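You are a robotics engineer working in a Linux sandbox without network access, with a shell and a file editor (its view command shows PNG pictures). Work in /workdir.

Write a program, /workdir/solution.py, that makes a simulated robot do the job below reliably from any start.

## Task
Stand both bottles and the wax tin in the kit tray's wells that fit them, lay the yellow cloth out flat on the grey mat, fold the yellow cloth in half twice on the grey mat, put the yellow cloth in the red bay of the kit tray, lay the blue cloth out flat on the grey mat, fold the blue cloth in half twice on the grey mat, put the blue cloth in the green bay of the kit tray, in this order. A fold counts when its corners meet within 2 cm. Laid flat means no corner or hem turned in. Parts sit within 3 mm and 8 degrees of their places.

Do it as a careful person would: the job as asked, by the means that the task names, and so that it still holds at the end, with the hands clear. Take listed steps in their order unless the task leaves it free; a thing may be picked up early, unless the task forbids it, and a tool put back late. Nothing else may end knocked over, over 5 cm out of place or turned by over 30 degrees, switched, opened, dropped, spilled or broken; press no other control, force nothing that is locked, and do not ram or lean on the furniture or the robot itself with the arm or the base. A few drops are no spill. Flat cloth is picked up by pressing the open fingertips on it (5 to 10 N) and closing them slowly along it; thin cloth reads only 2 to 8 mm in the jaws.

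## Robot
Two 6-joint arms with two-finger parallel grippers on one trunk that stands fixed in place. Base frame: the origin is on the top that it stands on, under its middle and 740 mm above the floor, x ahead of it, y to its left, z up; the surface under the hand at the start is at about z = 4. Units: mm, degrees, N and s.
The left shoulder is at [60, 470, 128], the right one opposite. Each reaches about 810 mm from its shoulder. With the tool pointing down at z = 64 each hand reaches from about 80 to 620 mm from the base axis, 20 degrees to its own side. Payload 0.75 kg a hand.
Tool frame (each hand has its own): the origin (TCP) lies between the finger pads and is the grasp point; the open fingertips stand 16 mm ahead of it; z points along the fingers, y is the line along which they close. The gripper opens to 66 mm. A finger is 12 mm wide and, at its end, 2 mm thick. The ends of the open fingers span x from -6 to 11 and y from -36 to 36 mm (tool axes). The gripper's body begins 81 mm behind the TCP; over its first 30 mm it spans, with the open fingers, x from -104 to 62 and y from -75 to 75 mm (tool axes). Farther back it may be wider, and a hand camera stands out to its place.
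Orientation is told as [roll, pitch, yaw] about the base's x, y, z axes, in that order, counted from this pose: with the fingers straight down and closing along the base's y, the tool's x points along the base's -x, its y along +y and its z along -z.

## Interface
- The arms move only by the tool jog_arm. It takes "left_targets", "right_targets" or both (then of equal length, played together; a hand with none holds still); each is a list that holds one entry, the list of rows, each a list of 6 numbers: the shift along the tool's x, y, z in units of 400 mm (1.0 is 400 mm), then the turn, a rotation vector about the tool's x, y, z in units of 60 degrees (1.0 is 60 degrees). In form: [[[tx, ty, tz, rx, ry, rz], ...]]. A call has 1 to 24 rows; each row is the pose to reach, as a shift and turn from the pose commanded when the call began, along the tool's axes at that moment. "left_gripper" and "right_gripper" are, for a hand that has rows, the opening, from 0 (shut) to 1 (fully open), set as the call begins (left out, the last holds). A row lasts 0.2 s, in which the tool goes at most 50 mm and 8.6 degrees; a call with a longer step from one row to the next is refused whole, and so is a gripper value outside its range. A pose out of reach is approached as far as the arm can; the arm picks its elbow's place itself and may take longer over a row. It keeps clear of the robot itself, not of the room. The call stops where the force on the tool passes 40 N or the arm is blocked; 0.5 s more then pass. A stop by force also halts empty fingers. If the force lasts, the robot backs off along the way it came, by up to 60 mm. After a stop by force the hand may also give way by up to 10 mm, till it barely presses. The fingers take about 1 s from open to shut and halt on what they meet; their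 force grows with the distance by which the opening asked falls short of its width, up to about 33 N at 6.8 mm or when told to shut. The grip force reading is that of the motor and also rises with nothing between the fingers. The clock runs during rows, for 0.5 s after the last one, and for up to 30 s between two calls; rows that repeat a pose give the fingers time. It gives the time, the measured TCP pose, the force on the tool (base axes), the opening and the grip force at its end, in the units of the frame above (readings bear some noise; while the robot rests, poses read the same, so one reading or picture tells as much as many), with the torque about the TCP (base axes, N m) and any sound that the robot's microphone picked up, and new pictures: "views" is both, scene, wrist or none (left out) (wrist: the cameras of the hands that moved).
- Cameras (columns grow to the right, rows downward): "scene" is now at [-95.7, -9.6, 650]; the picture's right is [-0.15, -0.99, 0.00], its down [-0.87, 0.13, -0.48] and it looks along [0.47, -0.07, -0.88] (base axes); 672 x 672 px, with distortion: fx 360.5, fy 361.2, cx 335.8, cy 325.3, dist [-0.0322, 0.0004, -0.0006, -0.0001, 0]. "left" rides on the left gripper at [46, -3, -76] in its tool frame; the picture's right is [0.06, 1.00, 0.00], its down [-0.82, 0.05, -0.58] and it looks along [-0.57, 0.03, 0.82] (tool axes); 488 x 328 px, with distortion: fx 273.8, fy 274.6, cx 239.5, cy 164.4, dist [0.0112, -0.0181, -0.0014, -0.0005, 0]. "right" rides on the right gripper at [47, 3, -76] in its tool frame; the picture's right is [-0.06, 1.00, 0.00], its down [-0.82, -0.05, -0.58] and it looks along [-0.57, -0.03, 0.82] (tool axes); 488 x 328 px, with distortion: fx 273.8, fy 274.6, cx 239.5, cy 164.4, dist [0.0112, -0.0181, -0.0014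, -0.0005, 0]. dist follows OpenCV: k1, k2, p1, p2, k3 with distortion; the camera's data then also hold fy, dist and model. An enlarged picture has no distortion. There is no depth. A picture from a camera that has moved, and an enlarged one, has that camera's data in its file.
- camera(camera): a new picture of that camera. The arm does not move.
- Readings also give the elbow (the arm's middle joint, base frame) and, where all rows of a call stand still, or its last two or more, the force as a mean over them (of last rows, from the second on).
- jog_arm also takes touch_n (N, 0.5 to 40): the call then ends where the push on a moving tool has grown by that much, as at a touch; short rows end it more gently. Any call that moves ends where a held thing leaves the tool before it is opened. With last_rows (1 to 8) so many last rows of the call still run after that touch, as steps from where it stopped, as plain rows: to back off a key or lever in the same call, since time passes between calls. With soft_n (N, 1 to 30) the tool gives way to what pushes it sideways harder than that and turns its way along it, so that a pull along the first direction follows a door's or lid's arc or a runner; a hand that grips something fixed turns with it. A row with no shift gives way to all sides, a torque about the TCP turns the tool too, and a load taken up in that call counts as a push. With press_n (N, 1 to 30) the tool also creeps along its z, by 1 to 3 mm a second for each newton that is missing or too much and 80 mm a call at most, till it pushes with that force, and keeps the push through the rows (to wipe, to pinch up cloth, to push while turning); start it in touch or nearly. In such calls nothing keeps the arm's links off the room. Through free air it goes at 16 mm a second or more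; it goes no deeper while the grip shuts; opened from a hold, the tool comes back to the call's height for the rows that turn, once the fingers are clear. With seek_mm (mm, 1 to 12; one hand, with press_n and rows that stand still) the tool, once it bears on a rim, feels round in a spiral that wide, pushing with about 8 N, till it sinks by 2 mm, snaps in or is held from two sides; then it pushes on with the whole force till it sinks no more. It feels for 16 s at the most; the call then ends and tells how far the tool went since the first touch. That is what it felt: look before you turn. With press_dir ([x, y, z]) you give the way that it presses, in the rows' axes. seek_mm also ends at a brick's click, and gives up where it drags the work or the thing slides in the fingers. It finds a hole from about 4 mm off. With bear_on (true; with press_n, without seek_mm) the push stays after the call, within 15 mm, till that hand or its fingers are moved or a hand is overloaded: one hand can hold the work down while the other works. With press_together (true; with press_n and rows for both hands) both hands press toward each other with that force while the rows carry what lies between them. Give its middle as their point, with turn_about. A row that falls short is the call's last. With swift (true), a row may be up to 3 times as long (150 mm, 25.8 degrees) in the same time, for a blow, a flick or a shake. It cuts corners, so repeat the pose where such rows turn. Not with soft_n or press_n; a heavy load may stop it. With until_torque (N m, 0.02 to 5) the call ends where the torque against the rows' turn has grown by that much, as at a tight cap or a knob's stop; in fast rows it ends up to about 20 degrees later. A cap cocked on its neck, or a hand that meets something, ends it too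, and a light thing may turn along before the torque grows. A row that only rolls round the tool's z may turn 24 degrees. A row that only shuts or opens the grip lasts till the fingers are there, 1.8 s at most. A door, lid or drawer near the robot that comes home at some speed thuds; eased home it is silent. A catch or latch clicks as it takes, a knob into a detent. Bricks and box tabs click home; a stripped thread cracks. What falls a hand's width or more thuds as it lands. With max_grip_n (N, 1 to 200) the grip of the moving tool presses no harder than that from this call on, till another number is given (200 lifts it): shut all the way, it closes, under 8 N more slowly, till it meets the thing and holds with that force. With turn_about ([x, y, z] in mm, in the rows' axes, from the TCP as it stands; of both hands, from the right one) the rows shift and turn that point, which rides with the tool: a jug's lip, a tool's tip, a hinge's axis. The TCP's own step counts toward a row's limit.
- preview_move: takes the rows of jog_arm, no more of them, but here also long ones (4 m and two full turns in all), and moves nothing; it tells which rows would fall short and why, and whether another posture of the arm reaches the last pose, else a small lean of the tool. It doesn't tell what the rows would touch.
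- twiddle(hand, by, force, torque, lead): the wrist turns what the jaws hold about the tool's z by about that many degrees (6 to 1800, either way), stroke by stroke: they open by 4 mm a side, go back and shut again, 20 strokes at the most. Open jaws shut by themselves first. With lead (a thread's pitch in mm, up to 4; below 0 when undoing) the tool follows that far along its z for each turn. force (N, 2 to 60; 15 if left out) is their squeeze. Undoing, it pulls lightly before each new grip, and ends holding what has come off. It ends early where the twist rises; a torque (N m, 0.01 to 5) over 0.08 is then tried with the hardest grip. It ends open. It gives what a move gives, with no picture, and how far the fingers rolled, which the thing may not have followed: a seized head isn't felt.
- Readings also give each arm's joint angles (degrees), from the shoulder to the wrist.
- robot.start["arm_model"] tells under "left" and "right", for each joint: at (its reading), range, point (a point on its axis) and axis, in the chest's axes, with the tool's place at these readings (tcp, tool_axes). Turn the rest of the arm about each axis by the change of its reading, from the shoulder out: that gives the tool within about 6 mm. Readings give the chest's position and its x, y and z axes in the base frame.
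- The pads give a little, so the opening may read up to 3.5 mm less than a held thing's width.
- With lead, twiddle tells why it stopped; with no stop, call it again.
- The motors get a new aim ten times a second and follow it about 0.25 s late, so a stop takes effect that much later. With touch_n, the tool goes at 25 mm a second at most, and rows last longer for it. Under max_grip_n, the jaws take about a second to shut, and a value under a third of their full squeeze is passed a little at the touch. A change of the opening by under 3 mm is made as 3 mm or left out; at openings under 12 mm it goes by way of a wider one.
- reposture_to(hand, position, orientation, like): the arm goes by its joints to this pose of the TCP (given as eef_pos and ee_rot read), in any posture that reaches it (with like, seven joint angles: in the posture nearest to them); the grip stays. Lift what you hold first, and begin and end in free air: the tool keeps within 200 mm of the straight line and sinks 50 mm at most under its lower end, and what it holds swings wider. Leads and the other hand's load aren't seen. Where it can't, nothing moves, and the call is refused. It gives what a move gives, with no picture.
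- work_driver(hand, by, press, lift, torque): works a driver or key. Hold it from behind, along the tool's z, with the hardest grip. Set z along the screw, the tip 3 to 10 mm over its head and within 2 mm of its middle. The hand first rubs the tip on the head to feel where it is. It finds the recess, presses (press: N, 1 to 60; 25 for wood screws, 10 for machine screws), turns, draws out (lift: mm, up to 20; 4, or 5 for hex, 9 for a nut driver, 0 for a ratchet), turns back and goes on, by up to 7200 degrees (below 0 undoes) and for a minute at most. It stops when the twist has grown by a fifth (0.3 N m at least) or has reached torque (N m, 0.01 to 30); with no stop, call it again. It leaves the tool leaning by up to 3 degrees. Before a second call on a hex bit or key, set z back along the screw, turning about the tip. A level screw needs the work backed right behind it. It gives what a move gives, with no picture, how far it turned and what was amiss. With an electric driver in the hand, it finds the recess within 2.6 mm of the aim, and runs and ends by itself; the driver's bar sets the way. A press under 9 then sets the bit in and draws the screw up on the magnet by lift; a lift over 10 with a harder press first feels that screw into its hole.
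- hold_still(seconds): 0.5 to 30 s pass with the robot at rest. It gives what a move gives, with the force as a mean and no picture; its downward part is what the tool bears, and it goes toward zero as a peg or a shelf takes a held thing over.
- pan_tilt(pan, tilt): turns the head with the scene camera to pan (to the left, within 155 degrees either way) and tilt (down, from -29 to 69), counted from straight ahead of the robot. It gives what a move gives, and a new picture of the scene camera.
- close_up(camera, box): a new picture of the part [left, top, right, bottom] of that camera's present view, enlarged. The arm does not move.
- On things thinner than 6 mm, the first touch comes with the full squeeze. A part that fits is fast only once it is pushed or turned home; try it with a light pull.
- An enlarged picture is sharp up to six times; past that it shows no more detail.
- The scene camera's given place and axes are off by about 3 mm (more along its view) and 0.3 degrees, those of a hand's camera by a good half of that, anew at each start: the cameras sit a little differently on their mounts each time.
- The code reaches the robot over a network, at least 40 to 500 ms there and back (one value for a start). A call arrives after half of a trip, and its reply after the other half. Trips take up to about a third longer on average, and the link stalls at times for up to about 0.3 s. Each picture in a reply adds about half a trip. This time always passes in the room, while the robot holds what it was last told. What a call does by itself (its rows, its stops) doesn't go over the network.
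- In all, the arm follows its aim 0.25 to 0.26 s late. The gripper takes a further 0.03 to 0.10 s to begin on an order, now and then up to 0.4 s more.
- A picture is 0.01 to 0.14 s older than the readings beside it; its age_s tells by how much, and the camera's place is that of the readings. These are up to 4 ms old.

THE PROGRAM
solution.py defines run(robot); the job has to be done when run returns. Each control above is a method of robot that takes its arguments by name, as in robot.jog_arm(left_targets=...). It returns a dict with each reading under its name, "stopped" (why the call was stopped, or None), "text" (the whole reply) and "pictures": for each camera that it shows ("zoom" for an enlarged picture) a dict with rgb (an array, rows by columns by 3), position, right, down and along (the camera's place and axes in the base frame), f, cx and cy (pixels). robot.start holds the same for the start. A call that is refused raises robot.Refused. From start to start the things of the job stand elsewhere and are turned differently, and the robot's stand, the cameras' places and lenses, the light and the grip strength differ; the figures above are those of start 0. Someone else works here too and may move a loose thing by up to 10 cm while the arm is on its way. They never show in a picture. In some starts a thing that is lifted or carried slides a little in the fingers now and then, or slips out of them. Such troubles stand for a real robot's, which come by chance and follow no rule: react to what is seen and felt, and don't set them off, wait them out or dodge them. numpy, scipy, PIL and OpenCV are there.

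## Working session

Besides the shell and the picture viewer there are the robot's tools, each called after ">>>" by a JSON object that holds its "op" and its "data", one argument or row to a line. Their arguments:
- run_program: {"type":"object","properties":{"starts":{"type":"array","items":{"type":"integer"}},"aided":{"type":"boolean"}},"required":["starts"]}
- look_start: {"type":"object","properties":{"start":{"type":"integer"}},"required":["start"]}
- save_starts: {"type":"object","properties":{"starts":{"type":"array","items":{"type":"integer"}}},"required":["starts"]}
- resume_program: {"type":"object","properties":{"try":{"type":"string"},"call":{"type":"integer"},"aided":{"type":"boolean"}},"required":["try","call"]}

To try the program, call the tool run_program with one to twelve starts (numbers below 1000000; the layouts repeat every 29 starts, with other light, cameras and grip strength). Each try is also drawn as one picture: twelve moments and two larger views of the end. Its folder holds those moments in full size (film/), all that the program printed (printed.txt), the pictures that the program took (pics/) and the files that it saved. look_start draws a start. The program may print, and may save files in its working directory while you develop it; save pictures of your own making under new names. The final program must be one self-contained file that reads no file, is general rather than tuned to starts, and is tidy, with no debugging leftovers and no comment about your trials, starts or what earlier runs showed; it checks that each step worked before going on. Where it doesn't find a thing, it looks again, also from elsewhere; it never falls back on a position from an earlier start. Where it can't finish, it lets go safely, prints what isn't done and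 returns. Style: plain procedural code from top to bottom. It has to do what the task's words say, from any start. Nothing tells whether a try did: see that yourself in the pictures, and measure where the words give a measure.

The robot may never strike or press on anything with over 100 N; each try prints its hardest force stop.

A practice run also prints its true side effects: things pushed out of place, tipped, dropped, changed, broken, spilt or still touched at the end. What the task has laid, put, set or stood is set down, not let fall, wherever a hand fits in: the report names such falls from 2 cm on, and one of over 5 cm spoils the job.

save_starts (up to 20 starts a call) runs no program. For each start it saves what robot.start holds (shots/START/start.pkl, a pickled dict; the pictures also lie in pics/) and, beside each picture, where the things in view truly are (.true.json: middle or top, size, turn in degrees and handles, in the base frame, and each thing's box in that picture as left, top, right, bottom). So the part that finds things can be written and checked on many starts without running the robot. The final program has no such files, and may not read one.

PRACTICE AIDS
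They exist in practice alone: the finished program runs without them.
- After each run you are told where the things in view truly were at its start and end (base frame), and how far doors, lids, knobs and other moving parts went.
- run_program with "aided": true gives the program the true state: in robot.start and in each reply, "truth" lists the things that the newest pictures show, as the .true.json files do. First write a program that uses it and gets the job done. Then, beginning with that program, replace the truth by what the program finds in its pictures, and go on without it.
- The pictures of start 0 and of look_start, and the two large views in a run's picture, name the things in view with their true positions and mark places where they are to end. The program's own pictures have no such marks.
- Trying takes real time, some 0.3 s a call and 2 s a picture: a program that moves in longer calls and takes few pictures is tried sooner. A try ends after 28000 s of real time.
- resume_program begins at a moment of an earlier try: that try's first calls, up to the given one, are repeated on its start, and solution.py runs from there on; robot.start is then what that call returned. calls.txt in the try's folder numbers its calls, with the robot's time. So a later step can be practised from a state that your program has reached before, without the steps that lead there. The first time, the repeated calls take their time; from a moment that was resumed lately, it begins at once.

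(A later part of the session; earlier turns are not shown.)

```bash
cd /workdir; ls; ls dev src; wc -l src/*.py dev/e13.py dev/log1.py dev/harness.py; cat src/p1_base.py
```

```text
dev
pics
runs
shots
solution.py
src
start0
view
dev:
build.sh
cal.pkl
check.py
common.py
e1.py
e10.py
e11.py
e12.py
e13.py
e2.py
e3.py
e4.py
e5.py
e6.py
e7.py
e8.py
e9.py
edge.py
f.py
fr.py
g.sh
geo.py
harness.py
it.py
keys.py
kin0.py
lib0.py
load.py
log1.py
m.py
mont.py
pin.py
plot.py
q.py
resume.py
rs.py
s.py
sh.py
sim.py
src_013
src_018
t1.py
t10.py
t11.py
t12.py
t13.py
t14.py
t15.py
t16.py
t17.py
t18.py
t2.py
t3.py
t4.py
t5.py
t6.py
t7.py
t8.py
t9.py
tips.py
tr.py
tr12.py
tr12b.py
v12.py
v12b.py
v12c.py
w.py
z.py

src:
p1_base.py
p2_sight.py
p3_items.py
p4_cloth.py
p5_hold.py
p6_spread.py
p7_fold.py
  282 src/p1_base.py
  338 src/p2_sight.py
  327 src/p3_items.py
  116 src/p4_cloth.py
  169 src/p5_hold.py
  176 src/p6_spread.py
   97 src/p7_fold.py
   50 dev/e13.py
   18 dev/log1.py
   51 dev/harness.py
 1624 total
"""Stock the care kit: stand the bottles and the tin in their wells, then spread, fold and stow both cloths.

Lengths are in mm and angles in degrees. A hand's pose is [x, y, z, yaw, lean x, lean y]: the place of the
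TCP, the heading that its camera faces, and the way that the fingers lean from straight down.
"""
import cv2
import numpy as np
from scipy.ndimage import gaussian_filter1d, minimum_filter1d
from scipy.optimize import least_squares
from scipy.spatial.transform import Rotation

HANDS = ("left", "right")
SIDE = {"left": 1.0, "right": -1.0}
FINGERS_DOWN = np.diag([-1.0, 1.0, -1.0])
REAL_JOINTS = [0, 1, 3, 4, 5, 6]
FULL_GAP = 66.0
TIP = 16.0

state = {}


class GiveUp(Exception):
    """A step cannot be finished."""


# ---------------------------------------------------------------- geometry

def wrap(angle, period=360.0):
    return (angle + period / 2) % period - period / 2


def unit(vector):
    return np.asarray(vector, float) / max(np.linalg.norm(vector), 1e-9)


def heading(vector):
    return np.degrees(np.arctan2(vector[1], vector[0]))


def toward(angle):
    return np.array([np.cos(np.radians(angle)), np.sin(np.radians(angle))])


def distance(a, b):
    return np.linalg.norm(np.asarray(a, float)[:2] - np.asarray(b, float)[:2])


def turn_y(angle):
    c, s = toward(angle)
    return np.array([[c, 0, s], [0, 1, 0], [-s, 0, c]])


def turn_z(angle):
    c, s = toward(angle)
    return np.array([[c, -s, 0], [s, c, 0], [0, 0, 1]])


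def turn_by(vector):
    return cv2.Rodrigues(np.radians(np.asarray(vector, float)))[0]


def pose(place, z, yaw=0.0, lean=(0.0, 0.0)):
    return np.array([place[0], place[1], z, yaw, lean[0], lean[1]], float)


def shifted(p, by):
    return p + np.r_[by, np.zeros(6 - len(by))]


def at_height(p, z):
    return np.r_[p[:2], z, p[3:]]


def axes_of(p):
    return turn_by([p[5], -p[4], 0]) @ turn_z(p[3]) @ FINGERS_DOWN


# ---------------------------------------------------------------- kinematics

def arm_from_model(start, hand):
    """Link lengths of an arm. Its errors (joint zeros, seat, camera mount) are found by calibrate_hand."""
    model = start["arm_model"][hand]
    points = np.array(model["point"])
    upper = points[3] - points[1]
    return {"shoulder": points[1] + start["chest position"],
            "upper": np.linalg.norm(upper),
            "crook": heading([upper[2], upper[:2] @ toward(-SIDE[hand] * model["at"][0])]) - model["at"][1],
            "fore": np.linalg.norm(points[5] - points[3]),
            "hand": np.linalg.norm(np.array(model["tcp"]) - points[5]),
            "range": np.array(model["range"])[REAL_JOINTS],
            "errors": np.zeros(17)}


def forward(hand, q):
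    """Place and axes of the tool that the joint angles q stand for."""
    arm, s = state["arm"][hand], -SIDE[hand]
    waist = turn_z(s * q[0])
    fore = waist @ turn_y(q[1] + q[2])
    axes = fore @ turn_z(s * q[3]) @ turn_y(q[4]) @ turn_z(s * q[5])
    elbow = arm["shoulder"] + arm["upper"] * (waist @ turn_y(q[1] + arm["crook"]))[:, 2]
    return elbow + arm["fore"] * fore[:, 2] + arm["hand"] * axes[:, 2], axes


def inverse(hand, place, axes):
    """Joint angles (elbow up) for a tool pose, and by how much the wrist is within the arm's reach."""
    arm, s = state["arm"][hand], -SIDE[hand]
    wrist = place - arm["hand"] * axes[:, 2] - arm["shoulder"]
    a, b, far = arm["upper"], arm["fore"], np.linalg.norm(wrist)
    slope = np.degrees(np.arccos(wrist[2] / far))
    upper = slope - np.degrees(np.arccos(np.clip((a * a + far * far - b * b) / (2 * a * far), -1, 1)))
    fore = slope + np.degrees(np.arccos(np.clip((b * b + far * far - a * a) / (2 * b * far), -1, 1)))
    rest = (turn_z(heading(wrist)) @ turn_y(fore)).T @ axes
    q = [s * heading(wrist), upper - arm["crook"], fore - upper + arm["crook"], s * heading(rest[:, 2]),
         np.degrees(np.arccos(np.clip(rest[2, 2], -1, 1))), s * heading([-rest[2, 0], rest[2, 1]])]
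    return np.array(q), a + b - far


def true_tool(hand, q, errors=None):
    """Where the tool truly is when the joints read q."""
    arm = state["arm"][hand]
    errors = arm["errors"] if errors is None else errors
    place, axes = forward(hand, q + errors[:6])
    seat = turn_by([errors[9], errors[10], 0])
    return arm["shoulder"] + errors[6:9] + seat @ (place - arm["shoulder"]), seat @ axes


def joints_for(hand, p):
    """The joint readings at which the tool truly has the pose p, and the reach that is left."""
    arm = state["arm"][hand]
    errors = arm["errors"]
    seat = turn_by([errors[9], errors[10], 0])
    place = arm["shoulder"] + seat.T @ (p[:3] - arm["shoulder"] - errors[6:9])
    q, spare = inverse(hand, place, seat.T @ axes_of(p))
    return q - errors[:6], spare


def reachable(hand, p, spare=10.0):
    q, left_over = joints_for(hand, p)
    limits = state["arm"][hand]["range"]
    return bool(left_over > spare and q[4] > 14 and abs(q[3]) < 95
                and np.all(q > limits[:, 0] + 4) and np.all(q < limits[:, 1] - 4))


def outward(hand, place):
    """Heading from the hand's shoulder to a place."""
    return heading(np.asarray(place)[:2] - state["arm"][hand]["shoulder"][:2])


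def read_tool(hand):
    reply = state["reply"]
    axes = Rotation.from_euler("xyz", reply[hand + "_ee_rot"], degrees=True).as_matrix() @ FINGERS_DOWN
    return np.array(reply[hand + "_eef_pos"], float), axes


def read_joints(hand):
    return inverse(hand, *read_tool(hand))[0]


def pose_at(hand, q):
    """The hand's true pose at the joint readings q."""
    place, axes = true_tool(hand, q)
    lean = unit(axes[:2, 2]) * np.degrees(np.arccos(np.clip(-axes[2, 2], -1, 1)))
    upright = turn_by([-lean[1], lean[0], 0]) @ axes
    return facing(hand, np.r_[place, heading(-upright[:, 0]), lean])


def facing(hand, p):
    """The same pose, with its yaw counted the way round that the wrist can turn."""
    out = outward(hand, p)
    return np.r_[p[:3], out + wrap(p[3] - out), p[4:]]


def where(hand):
    return pose_at(hand, read_joints(hand))


def gap(hand):
    return state["reply"][hand + "_finger_gap"]


# ---------------------------------------------------------------- motion

def resync(hand):
    """Count the next rows from where the hand has got to."""
    state["command"][hand] = read_tool(hand)
    state["aim"][hand] = where(hand)


def follow(paths, gaps=None, **options):
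    """Play one pose a row for each hand in paths. Returns why the robot stopped early, or None."""
    views = options.pop("views", None)
    count = len(next(iter(paths.values())))
    for first in range(0, count, 24):
        order, goals = dict(options), {}
        for hand, path in paths.items():
            place, axes = state["command"][hand]
            goals[hand] = [forward(hand, joints_for(hand, p)[0]) for p in path[first:first + 24]]
            order[hand + "_targets"] = [[
                np.r_[axes.T @ (to - place) / 400, Rotation.from_matrix(axes.T @ turn).as_rotvec(degrees=True) / 60]
                .round(6).tolist() for to, turn in goals[hand]]]
            if gaps and hand in gaps:
                order[hand + "_gripper"] = float(np.clip(gaps[hand] / FULL_GAP, 0, 1))
        if views and first + 24 >= count:
            order["views"] = views
        state["reply"] = state["robot"].jog_arm(**order)
        for hand, path in paths.items():
            state["command"][hand] = goals[hand][-1]
            state["aim"][hand] = np.array(path[first:first + 24][-1], float)
            if state["reply"]["stopped"] or "press_n" in options or "soft_n" in options:
                resync(hand)
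        if state["reply"]["stopped"]:
            return state["reply"]["stopped"]
    return None


def rows_between(a, b, pace):
    """How many rows the way from one pose to another needs, as a fraction."""
    turn = np.degrees(np.arccos(np.clip((np.trace(axes_of(a).T @ axes_of(b)) - 1) / 2, -1, 1)))
    turn = max(turn, np.hypot(b[3] - a[3], np.linalg.norm(b[4:] - a[4:])))
    return max(np.linalg.norm(b[:3] - a[:3]) / pace, turn / 6.5, 0.01)


def move(routes, pace=40.0, rest=0, gaps=None, **options):
    """Take each hand along straight lines through its poses, pace mm a row; the hands keep in step."""
    routes = {hand: np.vstack([state["aim"][hand], route]) for hand, route in routes.items()}
    paths = {hand: [] for hand in routes}
    for leg in range(len(next(iter(routes.values()))) - 1):
        rows = int(np.ceil(max(rows_between(route[leg], route[leg + 1], pace) for route in routes.values())))
        for hand, route in routes.items():
            paths[hand] += list(np.linspace(route[leg], route[leg + 1], rows + 1)[1:])
    return follow({hand: path + path[-1:] * rest for hand, path in paths.items()}, gaps, **options)


def stay(hands, rows, gaps=None, **options):
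    return follow({hand: [state["aim"][hand]] * rows for hand in hands}, gaps, **options)


def travel(goals, gaps=None, **options):
    """Swing the hands to their goals through free air, joint by joint and never lower than the ends."""
    ends = {hand: (joints_for(hand, state["aim"][hand])[0], joints_for(hand, goal)[0]) for hand, goal in goals.items()}
    rows = 1
    for _ in range(12):
        paths = {hand: np.array([pose_at(hand, q) for q in np.linspace(*ends[hand], rows + 1)]) for hand in goals}
        for path in paths.values():
            path[:, 2] = np.maximum(path[:, 2], np.linspace(path[0, 2], path[-1, 2], rows + 1))
        longest = max(rows_between(a, b, 42) for path in paths.values() for a, b in zip(path, path[1:]))
        if longest <= 1:
            break
        rows = int(np.ceil(rows * longest))
    return follow({hand: list(path[1:]) for hand, path in paths.items()}, gaps, **options)


def rest_pose(hand):
    place = state["arm"][hand]["shoulder"][:2] + [180, -30 * SIDE[hand]]
    return pose(place, 270, outward(hand, place))


def park(*hands):
    """Bring the hands out of the scene camera's way."""
    away = [hand for hand in hands if np.abs(state["aim"][hand] - rest_pose(hand)).max() > 5]
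    if away:
        travel({hand: rest_pose(hand) for hand in away})


def wake(robot):
    start = robot.start
    state.clear()
    state.update(robot=robot, reply=start, command={}, aim={}, arm={hand: arm_from_model(start, hand) for hand in HANDS})
    state["mount"] = {hand: hand_view(hand, start["pictures"][hand])["mount"] for hand in HANDS}
    for hand in HANDS:
        resync(hand)


def settle(goals, within=1.5, tries=2):
    """Correct the hands until their readings agree with the goals."""
    for _ in range(tries):
        off = {hand: goal for hand, goal in goals.items() if np.linalg.norm((goal - where(hand))[:3]) > within}
        if not off:
            return
        for hand in off:
            resync(hand)
        move(off)
```

```bash
cd /workdir; cat src/p4_cloth.py src/p5_hold.py
```

```text
# ---------------------------------------------------------------- seeing cloth

CLOTH_SIZE = {"yellow": 253.0, "blue": 253.0}


def region_mask(camera, corners):
    """The pixels that show the inside of a polygon."""
    border = np.vstack([np.linspace(a, b, 12) for a, b in zip(corners, np.roll(corners, -1, 0))])
    mask = np.zeros(camera["rgb"].shape[:2], np.uint8)
    return cv2.fillPoly(mask, [project(camera, border).round().astype(np.int32)], 1) > 0


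def free_table():
    """The table to the left of the tray."""
    near, far = placed([[-TRAY_SIZE[0] / 2, TRAY_SIZE[1] / 2 + 4], [TRAY_SIZE[0] / 2, TRAY_SIZE[1] / 2 + 4]], state["tray"])
    return np.insert([[10, near[1]], near, far, [745, far[1]], [745, 560], [10, 560]], 2, 0, 1)


def cloth_mask(camera, colour, region):
    _, hue, saturation, value = balanced(camera)
    if colour == "yellow":
        mask = (hue > 34) & (hue < 85) & (saturation > 0.24) & (value > 0.15)
    else:
        mask = (hue > 195) & (hue < 240) & (saturation > 0.22) & (value > 0.12)
    return biggest(opened(mask & region_mask(camera, region), 3))


def cloth_shape(camera, colour, z, region):
    """The cloth's outline at height z (anticlockwise, a point each mm), its area and its tips; None if unseen."""
    mask = cloth_mask(camera, colour, region)
    if mask.sum() < 300:
        return None
    contour = max(cv2.findContours(mask.astype(np.uint8), cv2.RETR_EXTERNAL, cv2.CHAIN_APPROX_NONE)[0], key=len)
    ring = on_plane(camera, gaussian_filter1d(contour[:, 0].astype(float), 1.2, axis=0, mode="wrap"), z)[:, :2]
    area = cv2.contourArea(ring.astype(np.float32), True)
    ring = ring[::1 if area > 0 else -1]
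    ring = np.vstack([ring, ring[:1]])
    walked = np.r_[0, np.cumsum(np.linalg.norm(np.diff(ring, axis=0), axis=1))]
    outline = np.stack([np.interp(np.arange(walked[-1]), walked, ring[:, k]) for k in (0, 1)], 1)
    light = cv2.GaussianBlur(camera["rgb"].astype(np.float32).mean(2), (0, 0), 1.5)
    shape = {"outline": outline, "area": abs(area), "middle": on_plane(camera, np.argwhere(mask)[::7, ::-1], z).mean(0)[:2]}
    shape["tips"] = find_tips(outline, lambda points: sample(light, project(camera, np.insert(points, 2, z, -1))))
    return shape


def fit_line(points):
    """A point on the best line through the points, its way from the first to the last, and the scatter."""
    middle = points.mean(0)
    _, spread, axes = np.linalg.svd(points - middle, full_matrices=False)
    return middle, axes[0] * np.sign(axes[0] @ (points[-1] - points[0])), spread[1] / np.sqrt(len(points))


def cross(a, b):
    return a[..., 0] * b[..., 1] - a[..., 1] * b[..., 0]


def crossing(first, second):
    return first[0] + first[1] * cross(second[0] - first[0], second[1]) / (cross(first[1], second[1]) + 1e-9)


def find_tips(outline, light_at):
    """The pointed places of an outline. Each is rated by how much it looks like a corner of one flat layer."""
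    ahead, behind = np.roll(outline, -16, 0) - outline, np.roll(outline, 16, 0) - outline
    angles = np.degrees(np.arctan2(cross(ahead, behind), (ahead * behind).sum(1))) % 360
    tips = []
    for index in np.flatnonzero((angles == minimum_filter1d(angles, 25, mode="wrap")) & (angles < 140)):
        sides = [fit_line(outline.take(index + way * np.arange(5, 28), 0, mode="wrap")) for way in (1, -1)]
        place, angle = outline[index], (heading(sides[1][1]) - heading(sides[0][1])) % 360
        blunt = distance(crossing(*sides), place)
        spokes = toward(heading(sides[0][1]) + angle * np.linspace(0.18, 0.82, 9)).T
        light = light_at(place + np.arange(9, 34, 2)[:, None, None] * spokes)
        uneven = np.std(light) / np.mean(light)
        flaws = [(angle - 90) / 16, max(blunt - 1.2, 0) / 1.6, (sides[0][2] + sides[1][2]) / 1.2, uneven / 0.05]
        tips.append({"place": place, "index": index, "angle": angle, "sides": [side[1] for side in sides], "flaws": flaws,
                     "inward": toward(heading(sides[0][1]) + angle / 2), "clean": 1 / (1 + np.sum(np.square(flaws)) / 2)})
    return tips


def quadrilateral(outline):
    """The corners (near left, near right, far right, far left) where the outline's four main sides cross."""
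    corners = cv2.boxPoints(cv2.minAreaRect(outline.astype(np.float32))).astype(float)
    corners = corners[np.argsort([(heading(corner - corners.mean(0)) - 90) % 360 for corner in corners])]
    for band in (30, 12, 5):
        lines = []
        for a, b in zip(corners, np.roll(corners, -1, 0)):
            along, off = (outline - a) @ unit(b - a) / distance(a, b), cross(unit(b - a), outline - a)
            near = np.flatnonzero((np.abs(along - 0.5) < 0.38) & (np.abs(off) < band))
            lines.append(fit_line(outline[near[np.argsort(along[near])]]) if len(near) > 20 else (a, unit(b - a)))
        corners = np.array([crossing(lines[k - 1], lines[k]) for k in range(4)])
    return corners


def squared_up(shape):
    """Add to a shape its quadrilateral, the sides' lengths, and how far the outline strays from corners and sides."""
    corners, outline = quadrilateral(shape["outline"]), shape["outline"]
    ends = list(zip(corners, np.roll(corners, -1, 0)))
    off = np.min([cross(unit(b - a), outline - a) for a, b in ends], 0)
    from_corners = np.linalg.norm(outline[:, None] - corners, axis=2)
    return dict(shape, corners=corners, sides=np.array([distance(a, b) for a, b in ends]), missing=from_corners.min(0),
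                ragged=np.abs(off[from_corners.min(1) > 25]).max(initial=0))


def see_cloth(colour, lift=1.5):
    """The shape of a cloth that lies on the table, from an enlarged picture."""
    park(*HANDS)
    for _ in range(3):
        rough = cloth_shape(scene_picture(), colour, MAT_TOP, free_table())
        if rough:
            camera = scene_zoom(np.insert(rough["outline"], 2, MAT_TOP, 1))
            shape = cloth_shape(camera, colour, surface(rough["middle"]) + lift, free_table())
            if shape and shape["area"] > 0.1 * CLOTH_SIZE[colour] ** 2:
                report(colour, squared_up(shape))
                return squared_up(shape)
    raise GiveUp(f"the {colour} cloth was not found")


# ---------------------------------------------------------------- holding cloth

HAND_BOXES = np.array([[[-20, -36, -45], [15, 36, 16]], [[-45, -62, -81], [68, 62, -45]],
                       [[-45, -75, -135], [68, 75, -81]], [[-122, -28, -150], [-45, 28, -81]],
                       [[-50, -50, -240], [50, 50, -135]]], float)
HAND_POINTS = np.vstack([np.stack(np.meshgrid(*np.linspace(*box, 4).T), -1).reshape(-1, 3) for box in HAND_BOXES])
OPTION = {}


def clearance(poses):
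    """Room between the two grippers."""
    room = []
    for a, b in ((poses["left"], poses["right"]), (poses["right"], poses["left"])):
        points = ((HAND_POINTS @ axes_of(a).T + a[:3] - b[:3]) @ axes_of(b))[:, None]
        outside = np.maximum(np.maximum(HAND_BOXES[:, 0] - points, points - HAND_BOXES[:, 1]), 0)
        room.append(np.linalg.norm(outside, axis=2).min())
    return min(room)


def surface(place):
    """Height of the top under a place: the mat or the table."""
    mat = state["mat"]
    local = turn_z(-mat[2])[:2, :2] @ (np.asarray(place)[:2] - mat[:2])
    return MAT_TOP if np.abs(local).max() < MAT_SIZE / 2 else 0.0


def tip_pose(point, yaw, lean=(0.0, 0.0)):
    """The pose whose fingertips are at point."""
    p = pose(point, point[2], yaw, lean)
    return shifted(p, -TIP * axes_of(p)[:, 2])


def tip_of(p):
    return p[:3] + TIP * axes_of(p)[:, 2]


def holding_pose(hand, point, yaw, least=0):
    """Fingertips at point, leaning away from the shoulder no more than the reach asks."""
    out = outward(hand, point)
    for lean in range(least, 76, 3):
        p = tip_pose(point, np.clip(yaw, out - 160, out + 160), lean * toward(out))
        if reachable(hand, p, 14):
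            break
    return p


def holding_poses(points, yaws):
    """Poses for both hands, leaning apart as far as they need."""
    for least in range(0, 46, 5):
        poses = {hand: holding_pose(hand, points[hand], yaws[hand], least) for hand in HANDS}
        if clearance(poses) > 20:
            break
    return poses


def pinch_pose(hand, place, yaw, least=0):
    """Both fingertips level on the top at place, or None if that is out of reach."""
    out = outward(hand, place)
    yaw = out + wrap(yaw - out)
    way = toward(yaw) * np.sign(toward(yaw) @ toward(out))
    for lean in range(least, 41, 4):
        slant = np.sin(np.radians(lean))
        p = tip_pose(np.r_[place[:2] + 12 * slant * way, surface(place) + 6 * slant], yaw, lean * way)
        if reachable(hand, p, 14) and reachable(hand, shifted(p, [0, 0, 70]), 4):
            return p
    return None


def press(hands, rows, gaps=None, force=5, **options):
    stay(hands, rows, gaps, press_n=force, **options)


def descend(poses, heights, **options):
    """Come down over the poses by way of these heights, making up for the joints' lag on each leg."""
    for height in heights:
        for hand in poses:
            resync(hand)
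        move({hand: shifted(p, [0, 0, height]) for hand, p in poses.items()}, pace=max(8, height * 1.5), **(options if height == heights[-1] else {}))


def jaw_line(p, inward):
    """The level direction along which the jaws close, counted the way that inward points."""
    line = unit(axes_of(p)[:2, 1])
    return line * np.sign(line @ inward)


def holds(hands):
    return all(gap(hand) > 0.25 for hand in hands)


def pinch(poses, widths, inwards):
    """Press the open fingertips on the cloth and close them along it; a hand that feels nothing bites deeper."""
    travel({hand: shifted(p, [0, 0, 70]) for hand, p in poses.items()}, widths)
    state["deeper"] = dict.fromkeys(poses, 0)
    for more in (0, 8, 16):
        poses = {hand: p for hand, p in poses.items() if not (more and holds([hand]))}
        if not poses:
            break
        wider = {hand: min(widths[hand] + more, FULL_GAP) for hand in poses}
        if more:
            press(poses, 2, wider)
            rise(poses, 30)
        descend({hand: shifted(p, more / 2 * jaw_line(p, inwards[hand])) for hand, p in poses.items()}, (32, 14, -2)[bool(more):])
        press(poses, 3)
        press(poses, 2, dict.fromkeys(poses, 0))
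        state["deeper"].update(dict.fromkeys(poses, more))
    print("   PINCH", state["deeper"], [gap(hand) for hand in state["deeper"]])


def rise(hands, by=80):
    move({hand: shifted(state["aim"][hand], [0, 0, by]) for hand in hands}, pace=20)


def let_go(hands):
    """Lower the hands to the top, open them and draw them up."""
    high = [hand for hand in hands if tip_of(where(hand))[2] > 20]
    if high:
        move({hand: holding_pose(hand, np.r_[tip_of(state["aim"][hand])[:2], 10], state["aim"][hand][3]) for hand in high}, pace=20)
    stay(hands, 3, dict.fromkeys(hands, 24))
    rise(hands)


def set_down(poses, inwards, stroke, how):
    """Bring the held edges down to their poses, open the jaws a little and stroke the edges open outwards."""
    descend(poses, (8, 0))
    outs = {hand: -jaw_line(p, inwards[hand]) for hand, p in poses.items()}
    if how == "press":
        descend(poses, (-6,))
        press(poses, 2, force=3)
        follow({hand: [shifted(state["aim"][hand], 19 * share * outs[hand]) for share in (0.5, 1, 1)] for hand in poses},
               dict.fromkeys(poses, 32), press_n=3)
    elif how == "short":
        stay(poses, 2, dict.fromkeys(poses, 14))
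        move({hand: shifted(state["aim"][hand], np.r_[24 * outs[hand], 12]) for hand in poses}, pace=15)
    elif how == "long":
        stay(poses, 2, dict.fromkeys(poses, 14))
        for share in (0.3, 0.65, 1):
            for hand in poses:
                resync(hand)
            move({hand: shifted(p, np.r_[share * (stroke + 8) * outs[hand], 2]) for hand, p in poses.items()}, pace=8)
    else:
        stay(poses, 2, dict.fromkeys(poses, 30))
    rise(poses)


def slide(places, by):
    """Press a closed fingertip of each hand on the cloth and draw it along."""
    poses = {hand: pinch_pose(hand, place, outward(hand, place) + 25 * SIDE[hand]) for hand, place in places.items()}
    ends = {hand: pinch_pose(hand, place + by, outward(hand, place) + 25 * SIDE[hand]) for hand, place in places.items()}
    if any(p is None for p in [*poses.values(), *ends.values()]):
        return
    travel({hand: shifted(p, [0, 0, 60]) for hand, p in poses.items()}, dict.fromkeys(poses, 0))
    descend(poses, (20, -2))
    press(poses, 2, force=3)
    move({hand: state["aim"][hand] + ends[hand] - p for hand, p in poses.items()}, pace=8, press_n=3)
    rise(poses, 60)


def pull_taut():
    """Draw the hands apart until the cloth between them is taut. Returns how far apart the fingertips then are."""
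    for hand in ("left", "right", "left"):
        before = where(hand)
        apart = axes_of(state["aim"][hand]).T @ [0, SIDE[hand], 0]
        stay([hand], 14, press_n=2, press_dir=apart.round(4).tolist())
        if distance(before, where(hand)) < 25:
            break
    return distance(*[tip_of(where(hand)) for hand in HANDS])
```

```bash
cd /workdir; cat src/p6_spread.py src/p7_fold.py
```

```text
# ---------------------------------------------------------------- spreading a cloth

def bite_of(tip):
    """How far inside and outside a tip the two fingers come down."""
    return tip.get("bite") or ((44.0, -12.0) if OPTION["pleat"] else (34.0, 9.0))


def corner_pinches(hand, tip):
    """The ways in which a hand can pinch a tip of the cloth, as (cost, pose), best first."""
    bite = bite_of(tip)
    place = tip["place"] + tip["inward"] * (bite[0] - bite[1]) / 2
    ways = []
    for skew in (0, 25, -25, 50, -50):
        for yaw in heading(tip["inward"]) + skew + np.array([90, -90]):
            for least in (0, 24):
                p = pinch_pose(hand, place, yaw, least)
                if p is not None and off_tray(place + np.outer([-1, 1], toward(yaw + 90)) * sum(bite) / 2).min() > 14:
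                    ways.append((abs(skew) / 25 + np.linalg.norm(p[4:]) / 30 + abs(p[3] - outward(hand, place)) / 200, p))
    return sorted(ways, key=lambda way: way[0])


def landing_yaw(hand, p, inward, turn, way):
    """The yaw that lays a corner, pinched at p, with its other face up, once the cloth is turned and faces way along x."""
    facing_way = turn + wrap(heading([way, 0]) - heading(jaw_line(p, inward)) - turn)
    return p[3] + facing_way + 45 * way * SIDE[hand] * (-1 if OPTION["pleat"] and not OPTION.get("folding") else 1)


def pair_pinch(tips, middle):
    """The cost, the poses at which the hands pinch their tips together, and the yaws at which they lay them; or None."""
    across = tips["left"]["place"] - tips["right"]["place"]
    turn, way = wrap(90 - heading(across)), np.sign(cross(middle - tips["right"]["place"], across))
    ways = {hand: [] for hand in HANDS}
    for hand in HANDS:
        for cost, p in corner_pinches(hand, tips[hand]):
            yaw = landing_yaw(hand, p, tips[hand]["inward"], turn, way)
            twist = abs(yaw - outward(hand, state["mat"][:2] + [0, 110 * SIDE[hand]]))
            if twist < 135:
                ways[hand].append((cost + twist / 400, p, yaw))
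    for left, right in sorted(((a, b) for a in ways["left"] for b in ways["right"]), key=lambda pair: pair[0][0] + pair[1][0]):
        if clearance({"left": left[1], "right": right[1]}) > 12:
            return {"cost": left[0] + right[0], "tips": tips, "turn": turn, "way": way,
                    "poses": {"left": left[1], "right": right[1]}, "yaws": {"left": left[2], "right": right[2]}}
    return None


def pair_merit(a, b, size, round_trip):
    """How likely two tips are neighbouring corners of the cloth."""
    far, way = distance(a["place"], b["place"]), unit(b["place"] - a["place"])
    facing_each_other = min(max(side @ way for side in a["sides"]), max(-side @ way for side in b["sides"]))
    merit = a["clean"] * b["clean"] * (0.5 + 0.5 * np.clip((facing_each_other - 0.7) / 0.25, 0, 1))
    walk = abs(wrap(a["index"] - b["index"], round_trip))
    return merit * (0.2 if far > 1.08 * size else np.interp(walk / size, [0.7, 0.92], [0.2, 1]))


def best_pair(shape, tips, size):
    """The best way to take two tips together, with its merit; or None."""
    pairs = [(pair_merit(a, b, size, len(shape["outline"])), a, b) for a in tips for b in tips
             if a["place"][1] - b["place"][1] > -0.25 * distance(a["place"], b["place"]) and distance(a["place"], b["place"]) > 100]
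    best = None
    for merit, a, b in sorted(pairs, key=lambda pair: -pair[0])[:10]:
        if best and best["merit"] > merit:
            break
        plan = pair_pinch({"left": a, "right": b}, shape["middle"])
        if plan and (not best or merit / (1 + plan["cost"] / 4) > best["merit"]):
            best = dict(plan, merit=merit / (1 + plan["cost"] / 4))
    return best


def corner_tips(shape):
    """The corners of a shape's quadrilateral as tips."""
    corners, tips = shape["corners"], []
    for k, corner in enumerate(corners):
        sides = [unit(corners[k - 3] - corner), unit(corners[k - 1] - corner)]
        tips.append({"place": corner, "sides": sides, "inward": unit(sum(sides)), "clean": 1 / (1 + (shape["missing"][k] / 20) ** 2),
                     "index": np.linalg.norm(shape["outline"] - corner, axis=1).argmin()})
    return tips


def hang_and_trail(shape, size):
    """Lift the cloth by one tip so that it falls open, and draw it out across the mat."""
    options = [(tip["clean"] / (1 + cost / 4), hand, tip, p) for tip in shape["tips"] for hand in HANDS
               for cost, p in corner_pinches(hand, tip)[:1]]
    if not options:
        raise GiveUp("the cloth is out of reach")
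    _, hand, tip, p = max(options, key=lambda option: option[0])
    pinch({hand: p}, {hand: sum(bite_of(tip))}, {hand: tip["inward"]})
    mat = state["mat"]
    tail, head = (np.array([215, -110]), np.array([370, 190])) if hand == "left" else (np.array([220, 170]), mat[:2] + [70, -120])
    face = tail - head if OPTION["pleat"] else head - tail
    yaw = outward(hand, head) + wrap(p[3] + heading(face) - heading(jaw_line(p, tip["inward"])) - outward(hand, head))
    yaw = np.clip(yaw, outward(hand, head) - 130, outward(hand, head) + 130)
    long = 1.36 * size
    move({hand: [shifted(p, [0, 0, 60]), holding_pose(hand, [*(0.8 * p[:2] + 0.2 * tail), long], (p[3] + yaw) / 2),
                 holding_pose(hand, [*tail, long + 20], yaw)]}, pace=30, rest=3)
    move({hand: [holding_pose(hand, [*(tail + share * (head - tail)), z], yaw)
                 for share, z in ((0.2, long - 70), (0.75, 70), (1, 25))]}, pace=25)
    set_down({hand: holding_pose(hand, [*head, surface(head) + 5], yaw)}, {hand: unit(tail - head)}, bite_of(tip)[0], OPTION["lay"])
    return [(head + 20 * unit(head - tail), tip["clean"])]


def through(*steps, **options):
    """Move both hands through steps, each of which holds a pose for each hand."""
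    return move({hand: [step[hand] for step in steps] for hand in steps[0]}, **options)


def pinch_pair(plan):
    pinch(plan["poses"], {hand: sum(bite_of(plan["tips"][hand])) for hand in HANDS}, {hand: plan["tips"][hand]["inward"] for hand in HANDS})


def lay_middle():
    mat = state["mat"]
    return np.array([min(mat[0], 372), np.clip(-35, mat[1] - 15, mat[1] + 22)])


def stretch_and_lay(plan, size):
    """Lift the cloth by two tips, stretch it between the hands and draw it down on the mat, over the mat's edge."""
    pinch_pair(plan)
    mat, poses, turn, way = state["mat"], plan["poses"], plan["turn"], plan["way"] * (-1 if OPTION["pleat"] else 1)
    ends = {hand: tip_of(state["aim"][hand])[:2] for hand in HANDS}
    between, span = (ends["left"] + ends["right"]) / 2, distance(*ends.values())

    def both(middle, z, apart, share=1.0):
        half = apart / 2 * toward(90 - (1 - share) * turn)
        return holding_poses({hand: np.r_[middle + SIDE[hand] * half, z] for hand in HANDS},
                             {hand: poses[hand][3] + share * (plan["yaws"][hand] - poses[hand][3]) for hand in HANDS})

    over, high = np.array([np.clip(mat[0], 300, 360), mat[1]]), size + 30
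    through(*[both(between + share * (over - between), z, span - 16, share)
              for share, z in ((0, 90), (0.25, 190), (0.5, high - 20), (0.75, high), (1, high))], pace=30)
    taut = pull_taut() - 4
    span, middle = min(taut, size - 20), lay_middle()
    inset = np.clip((size - span) / 2, 15, 30)
    start = np.array([max(mat[0] - way * (MAT_SIZE / 2 + 55), 135), middle[1]])
    end = middle + [way * (size / 2 - inset), 0]
    print("   SPAN", round(taut), "way", way, [gap(hand) for hand in HANDS])
    through(both(start - [way * 15, 0], high, span), pace=25, rest=3)
    places = {hand: end + [0, SIDE[hand] * span / 2] for hand in HANDS}
    inwards = {hand: unit([-way, -SIDE[hand]]) for hand in HANDS}
    downs = holding_poses({hand: np.r_[places[hand], MAT_TOP + 5] for hand in HANDS}, plan["yaws"])
    through(*[both(start + [way * far, 0], z, span) for far, z in ((0, size - 10), (50, size - 45), (110, size - 95))],
            both(end - [way * 70, 0], 65, span), {hand: shifted(p, [0, 0, 16]) for hand, p in downs.items()}, pace=20)
    set_down(downs, inwards, 1.4 * inset, OPTION["lay"])
    return [(places[hand] - 25 * inwards[hand], plan["tips"][hand]["clean"] * (1 if size - 80 < taut < size + 10 else 0.4)) for hand in HANDS]


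def on_mat(points, margin=0.0):
    mat = state["mat"]
    return np.abs((np.asarray(points) - mat[:2]) @ turn_z(mat[2])[:2, :2]).max() < MAT_SIZE / 2 - margin


def nearly_flat(shape, size):
    return np.abs(shape["sides"] / size - 1).max() < 0.08 and shape["area"] > 0.88 * size ** 2


def lies_flat(shape, size):
    return (np.abs(shape["sides"] / size - 1).max() < 0.03 and shape["ragged"] < 8 and shape["missing"].max() < 14
            and on_mat(shape["corners"]))


def spread(colour, rounds=8):
    size, known = CLOTH_SIZE[colour], []
    for _ in range(rounds):
        shape = see_cloth(colour)
        if nearly_flat(shape, size):
            return shape
        for tip in shape["tips"]:
            tip["clean"] = max([tip["clean"]] + [0.7 * clean for place, clean in known if distance(place, tip["place"]) < 30])
        pair = best_pair(shape, shape["tips"], size)
        print("   PAIR", pair and ([t["place"].round().tolist() for t in pair["tips"].values()], round(pair["merit"], 3)))
        if pair and (known or pair["merit"] > 0.1):
            known = stretch_and_lay(pair, size)
        else:
            known = hang_and_trail(shape, size)
    return see_cloth(colour)


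# ---------------------------------------------------------------- folding and stowing a cloth

def swing(start, end, share):
    """The point on a fold's arc."""
    along, up = (1 - np.cos(np.pi * share)) / 2, np.sin(np.pi * share)
    return np.r_[start + along * (end - start), MAT_TOP + 0.42 * distance(start, end) * up]


def edge_at(shape, place, inward):
    """Where the outline crosses the line through place along inward."""
    offset = shape["outline"] - place
    near = (np.abs(cross(inward, offset)) < 6) & (np.abs(offset @ inward) < 30)
    return place + inward * np.median(offset[near] @ inward) if near.any() else place


def fold_across(shape):
    """Lay the far corners on the near ones, with both hands."""
    corners = corner_tips(shape)
    depth = OPTION["depth"]
    tips = {"left": dict(corners[3], bite=(depth, 9)), "right": dict(corners[2], bite=(depth, 9))}
    goals = {"left": corners[0], "right": corners[1]}
    OPTION["folding"] = True
    plan = pair_pinch(tips, shape["middle"])
    OPTION["folding"] = False
    if plan is None:
        return False
    pinch_pair(plan)
    depths = {hand: depth + state["deeper"][hand] for hand in HANDS}
    starts = {hand: tips[hand]["place"] + depths[hand] * tips[hand]["inward"] for hand in HANDS}
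    ends = {hand: goals[hand]["place"] + depths[hand] * goals[hand]["inward"] for hand in HANDS}
    arc = [holding_poses({hand: swing(starts[hand], ends[hand], share) for hand in HANDS},
                         {hand: plan["poses"][hand][3] + share * (plan["yaws"][hand] - plan["poses"][hand][3]) for hand in HANDS})
           for share in (0.12, 0.25, 0.37, 0.5, 0.63, 0.75)]
    downs = holding_poses({hand: np.r_[ends[hand], MAT_TOP + 7] for hand in HANDS}, plan["yaws"])
    through(*arc, {hand: shifted(p, [0, 0, 20]) for hand, p in downs.items()}, pace=15, views="wrist")
    held_state()
    set_down(downs, {hand: goals[hand]["inward"] for hand in HANDS}, depth, OPTION["fold"])
    return True


def scoop(edge, inward, depth, outside=8):
    """Take all layers of an edge with the right hand: one finger pins them while the other sweeps them up."""
    width, place = depth + outside, edge + inward * (depth - outside) / 2
    yaw = min((heading(inward) + 90, heading(inward) - 90), key=lambda yaw: abs(wrap(yaw - outward("right", place))))
    p = facing("right", tip_pose(np.r_[place, MAT_TOP + 0.5], yaw, 1.5 * inward))
    travel({"right": shifted(p, [0, 0, 70])}, {"right": width})
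    descend({"right": p}, (32, 14, -2))
    press(["right"], 3, force=8)
    follow({"right": [shifted(state["aim"]["right"], np.r_[(width / 2 + 4) * inward, -2] * share) for share in (0.7, 1, 1)]},
           {"right": 0}, press_n=8)
    stay(["right"], 1)
    print("   SCOOP", gap("right"), (tip_of(where("right"))[:2] - edge) @ inward)
    return holds(["right"])


def fold_along(colour, shape):
    """Lay the right end of the folded cloth on its left end."""
    near_left, near_right, far_right, far_left = shape["corners"]
    start, end = near_right + 0.42 * (far_right - near_right), near_left + 0.42 * (far_left - near_left)
    way = unit(end - start)
    if not scoop(edge_at(shape, start, way), way, 28):
        let_go(["right"])
        return False
    held = tip_of(where("right"))[:2]
    depth = (held - start) @ way
    start, end, yaw = held, held + way * (distance(start, end) - 2 * depth), state["aim"]["right"][3]
    arc = [holding_pose("right", swing(start, end, share), yaw) for share in (0.12, 0.25, 0.37, 0.5, 0.63, 0.75)]
    down = holding_pose("right", np.r_[end, MAT_TOP + 10], yaw)
    move({"right": arc[:4]}, pace=15, views="wrist")
    scene_zoom(np.insert(shape["corners"], 2, 0, 1))
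    held_state()
    move({"right": arc[4:] + [shifted(down, [0, 0, 20])]}, pace=15)
    set_down({"right": down}, {"right": -way}, depth, OPTION["fold2"])
    return True


def stow(colour, shape, felt):
    """Take the folded cloth by its spine and draw it into its bay."""
    near_left, near_right, far_right, far_left = shape["corners"]
    spine, along = (near_right + far_right) / 2, unit(far_right - near_right)
    inward = np.array([-along[1], along[0]])
    if not scoop(edge_at(shape, spine, inward), inward, 28):
        let_go(["right"])
        return False
    held, tray = tip_of(where("right"))[:2], state["tray"]
    back = toward(tray[2] + 90)
    end = placed(BAYS[felt], tray) - back * ((shape["corners"].mean(0) - held) @ inward - 4)
    yaw = state["aim"]["right"][3] + wrap(heading(back) - heading(inward))
    route = [np.r_[held - 10 * inward, 35], np.r_[end + 170 * back, 48], np.r_[end + 50 * back, 48]]
    down = facing("right", tip_pose(np.r_[end, TRAY_FLOOR + 10], yaw, -15 * back))
    move({"right": [holding_pose("right", point, yaw) for point in route[:-1]]}, pace=20)
    scene_zoom(np.insert([end + 300 * back, end - 50 * back], 2, 0, 1))
    move({"right": [holding_pose("right", route[-1], yaw), shifted(down, [0, 0, 16])]}, pace=20)
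    set_down({"right": down}, {"right": back}, 0, "open")
    return True
```

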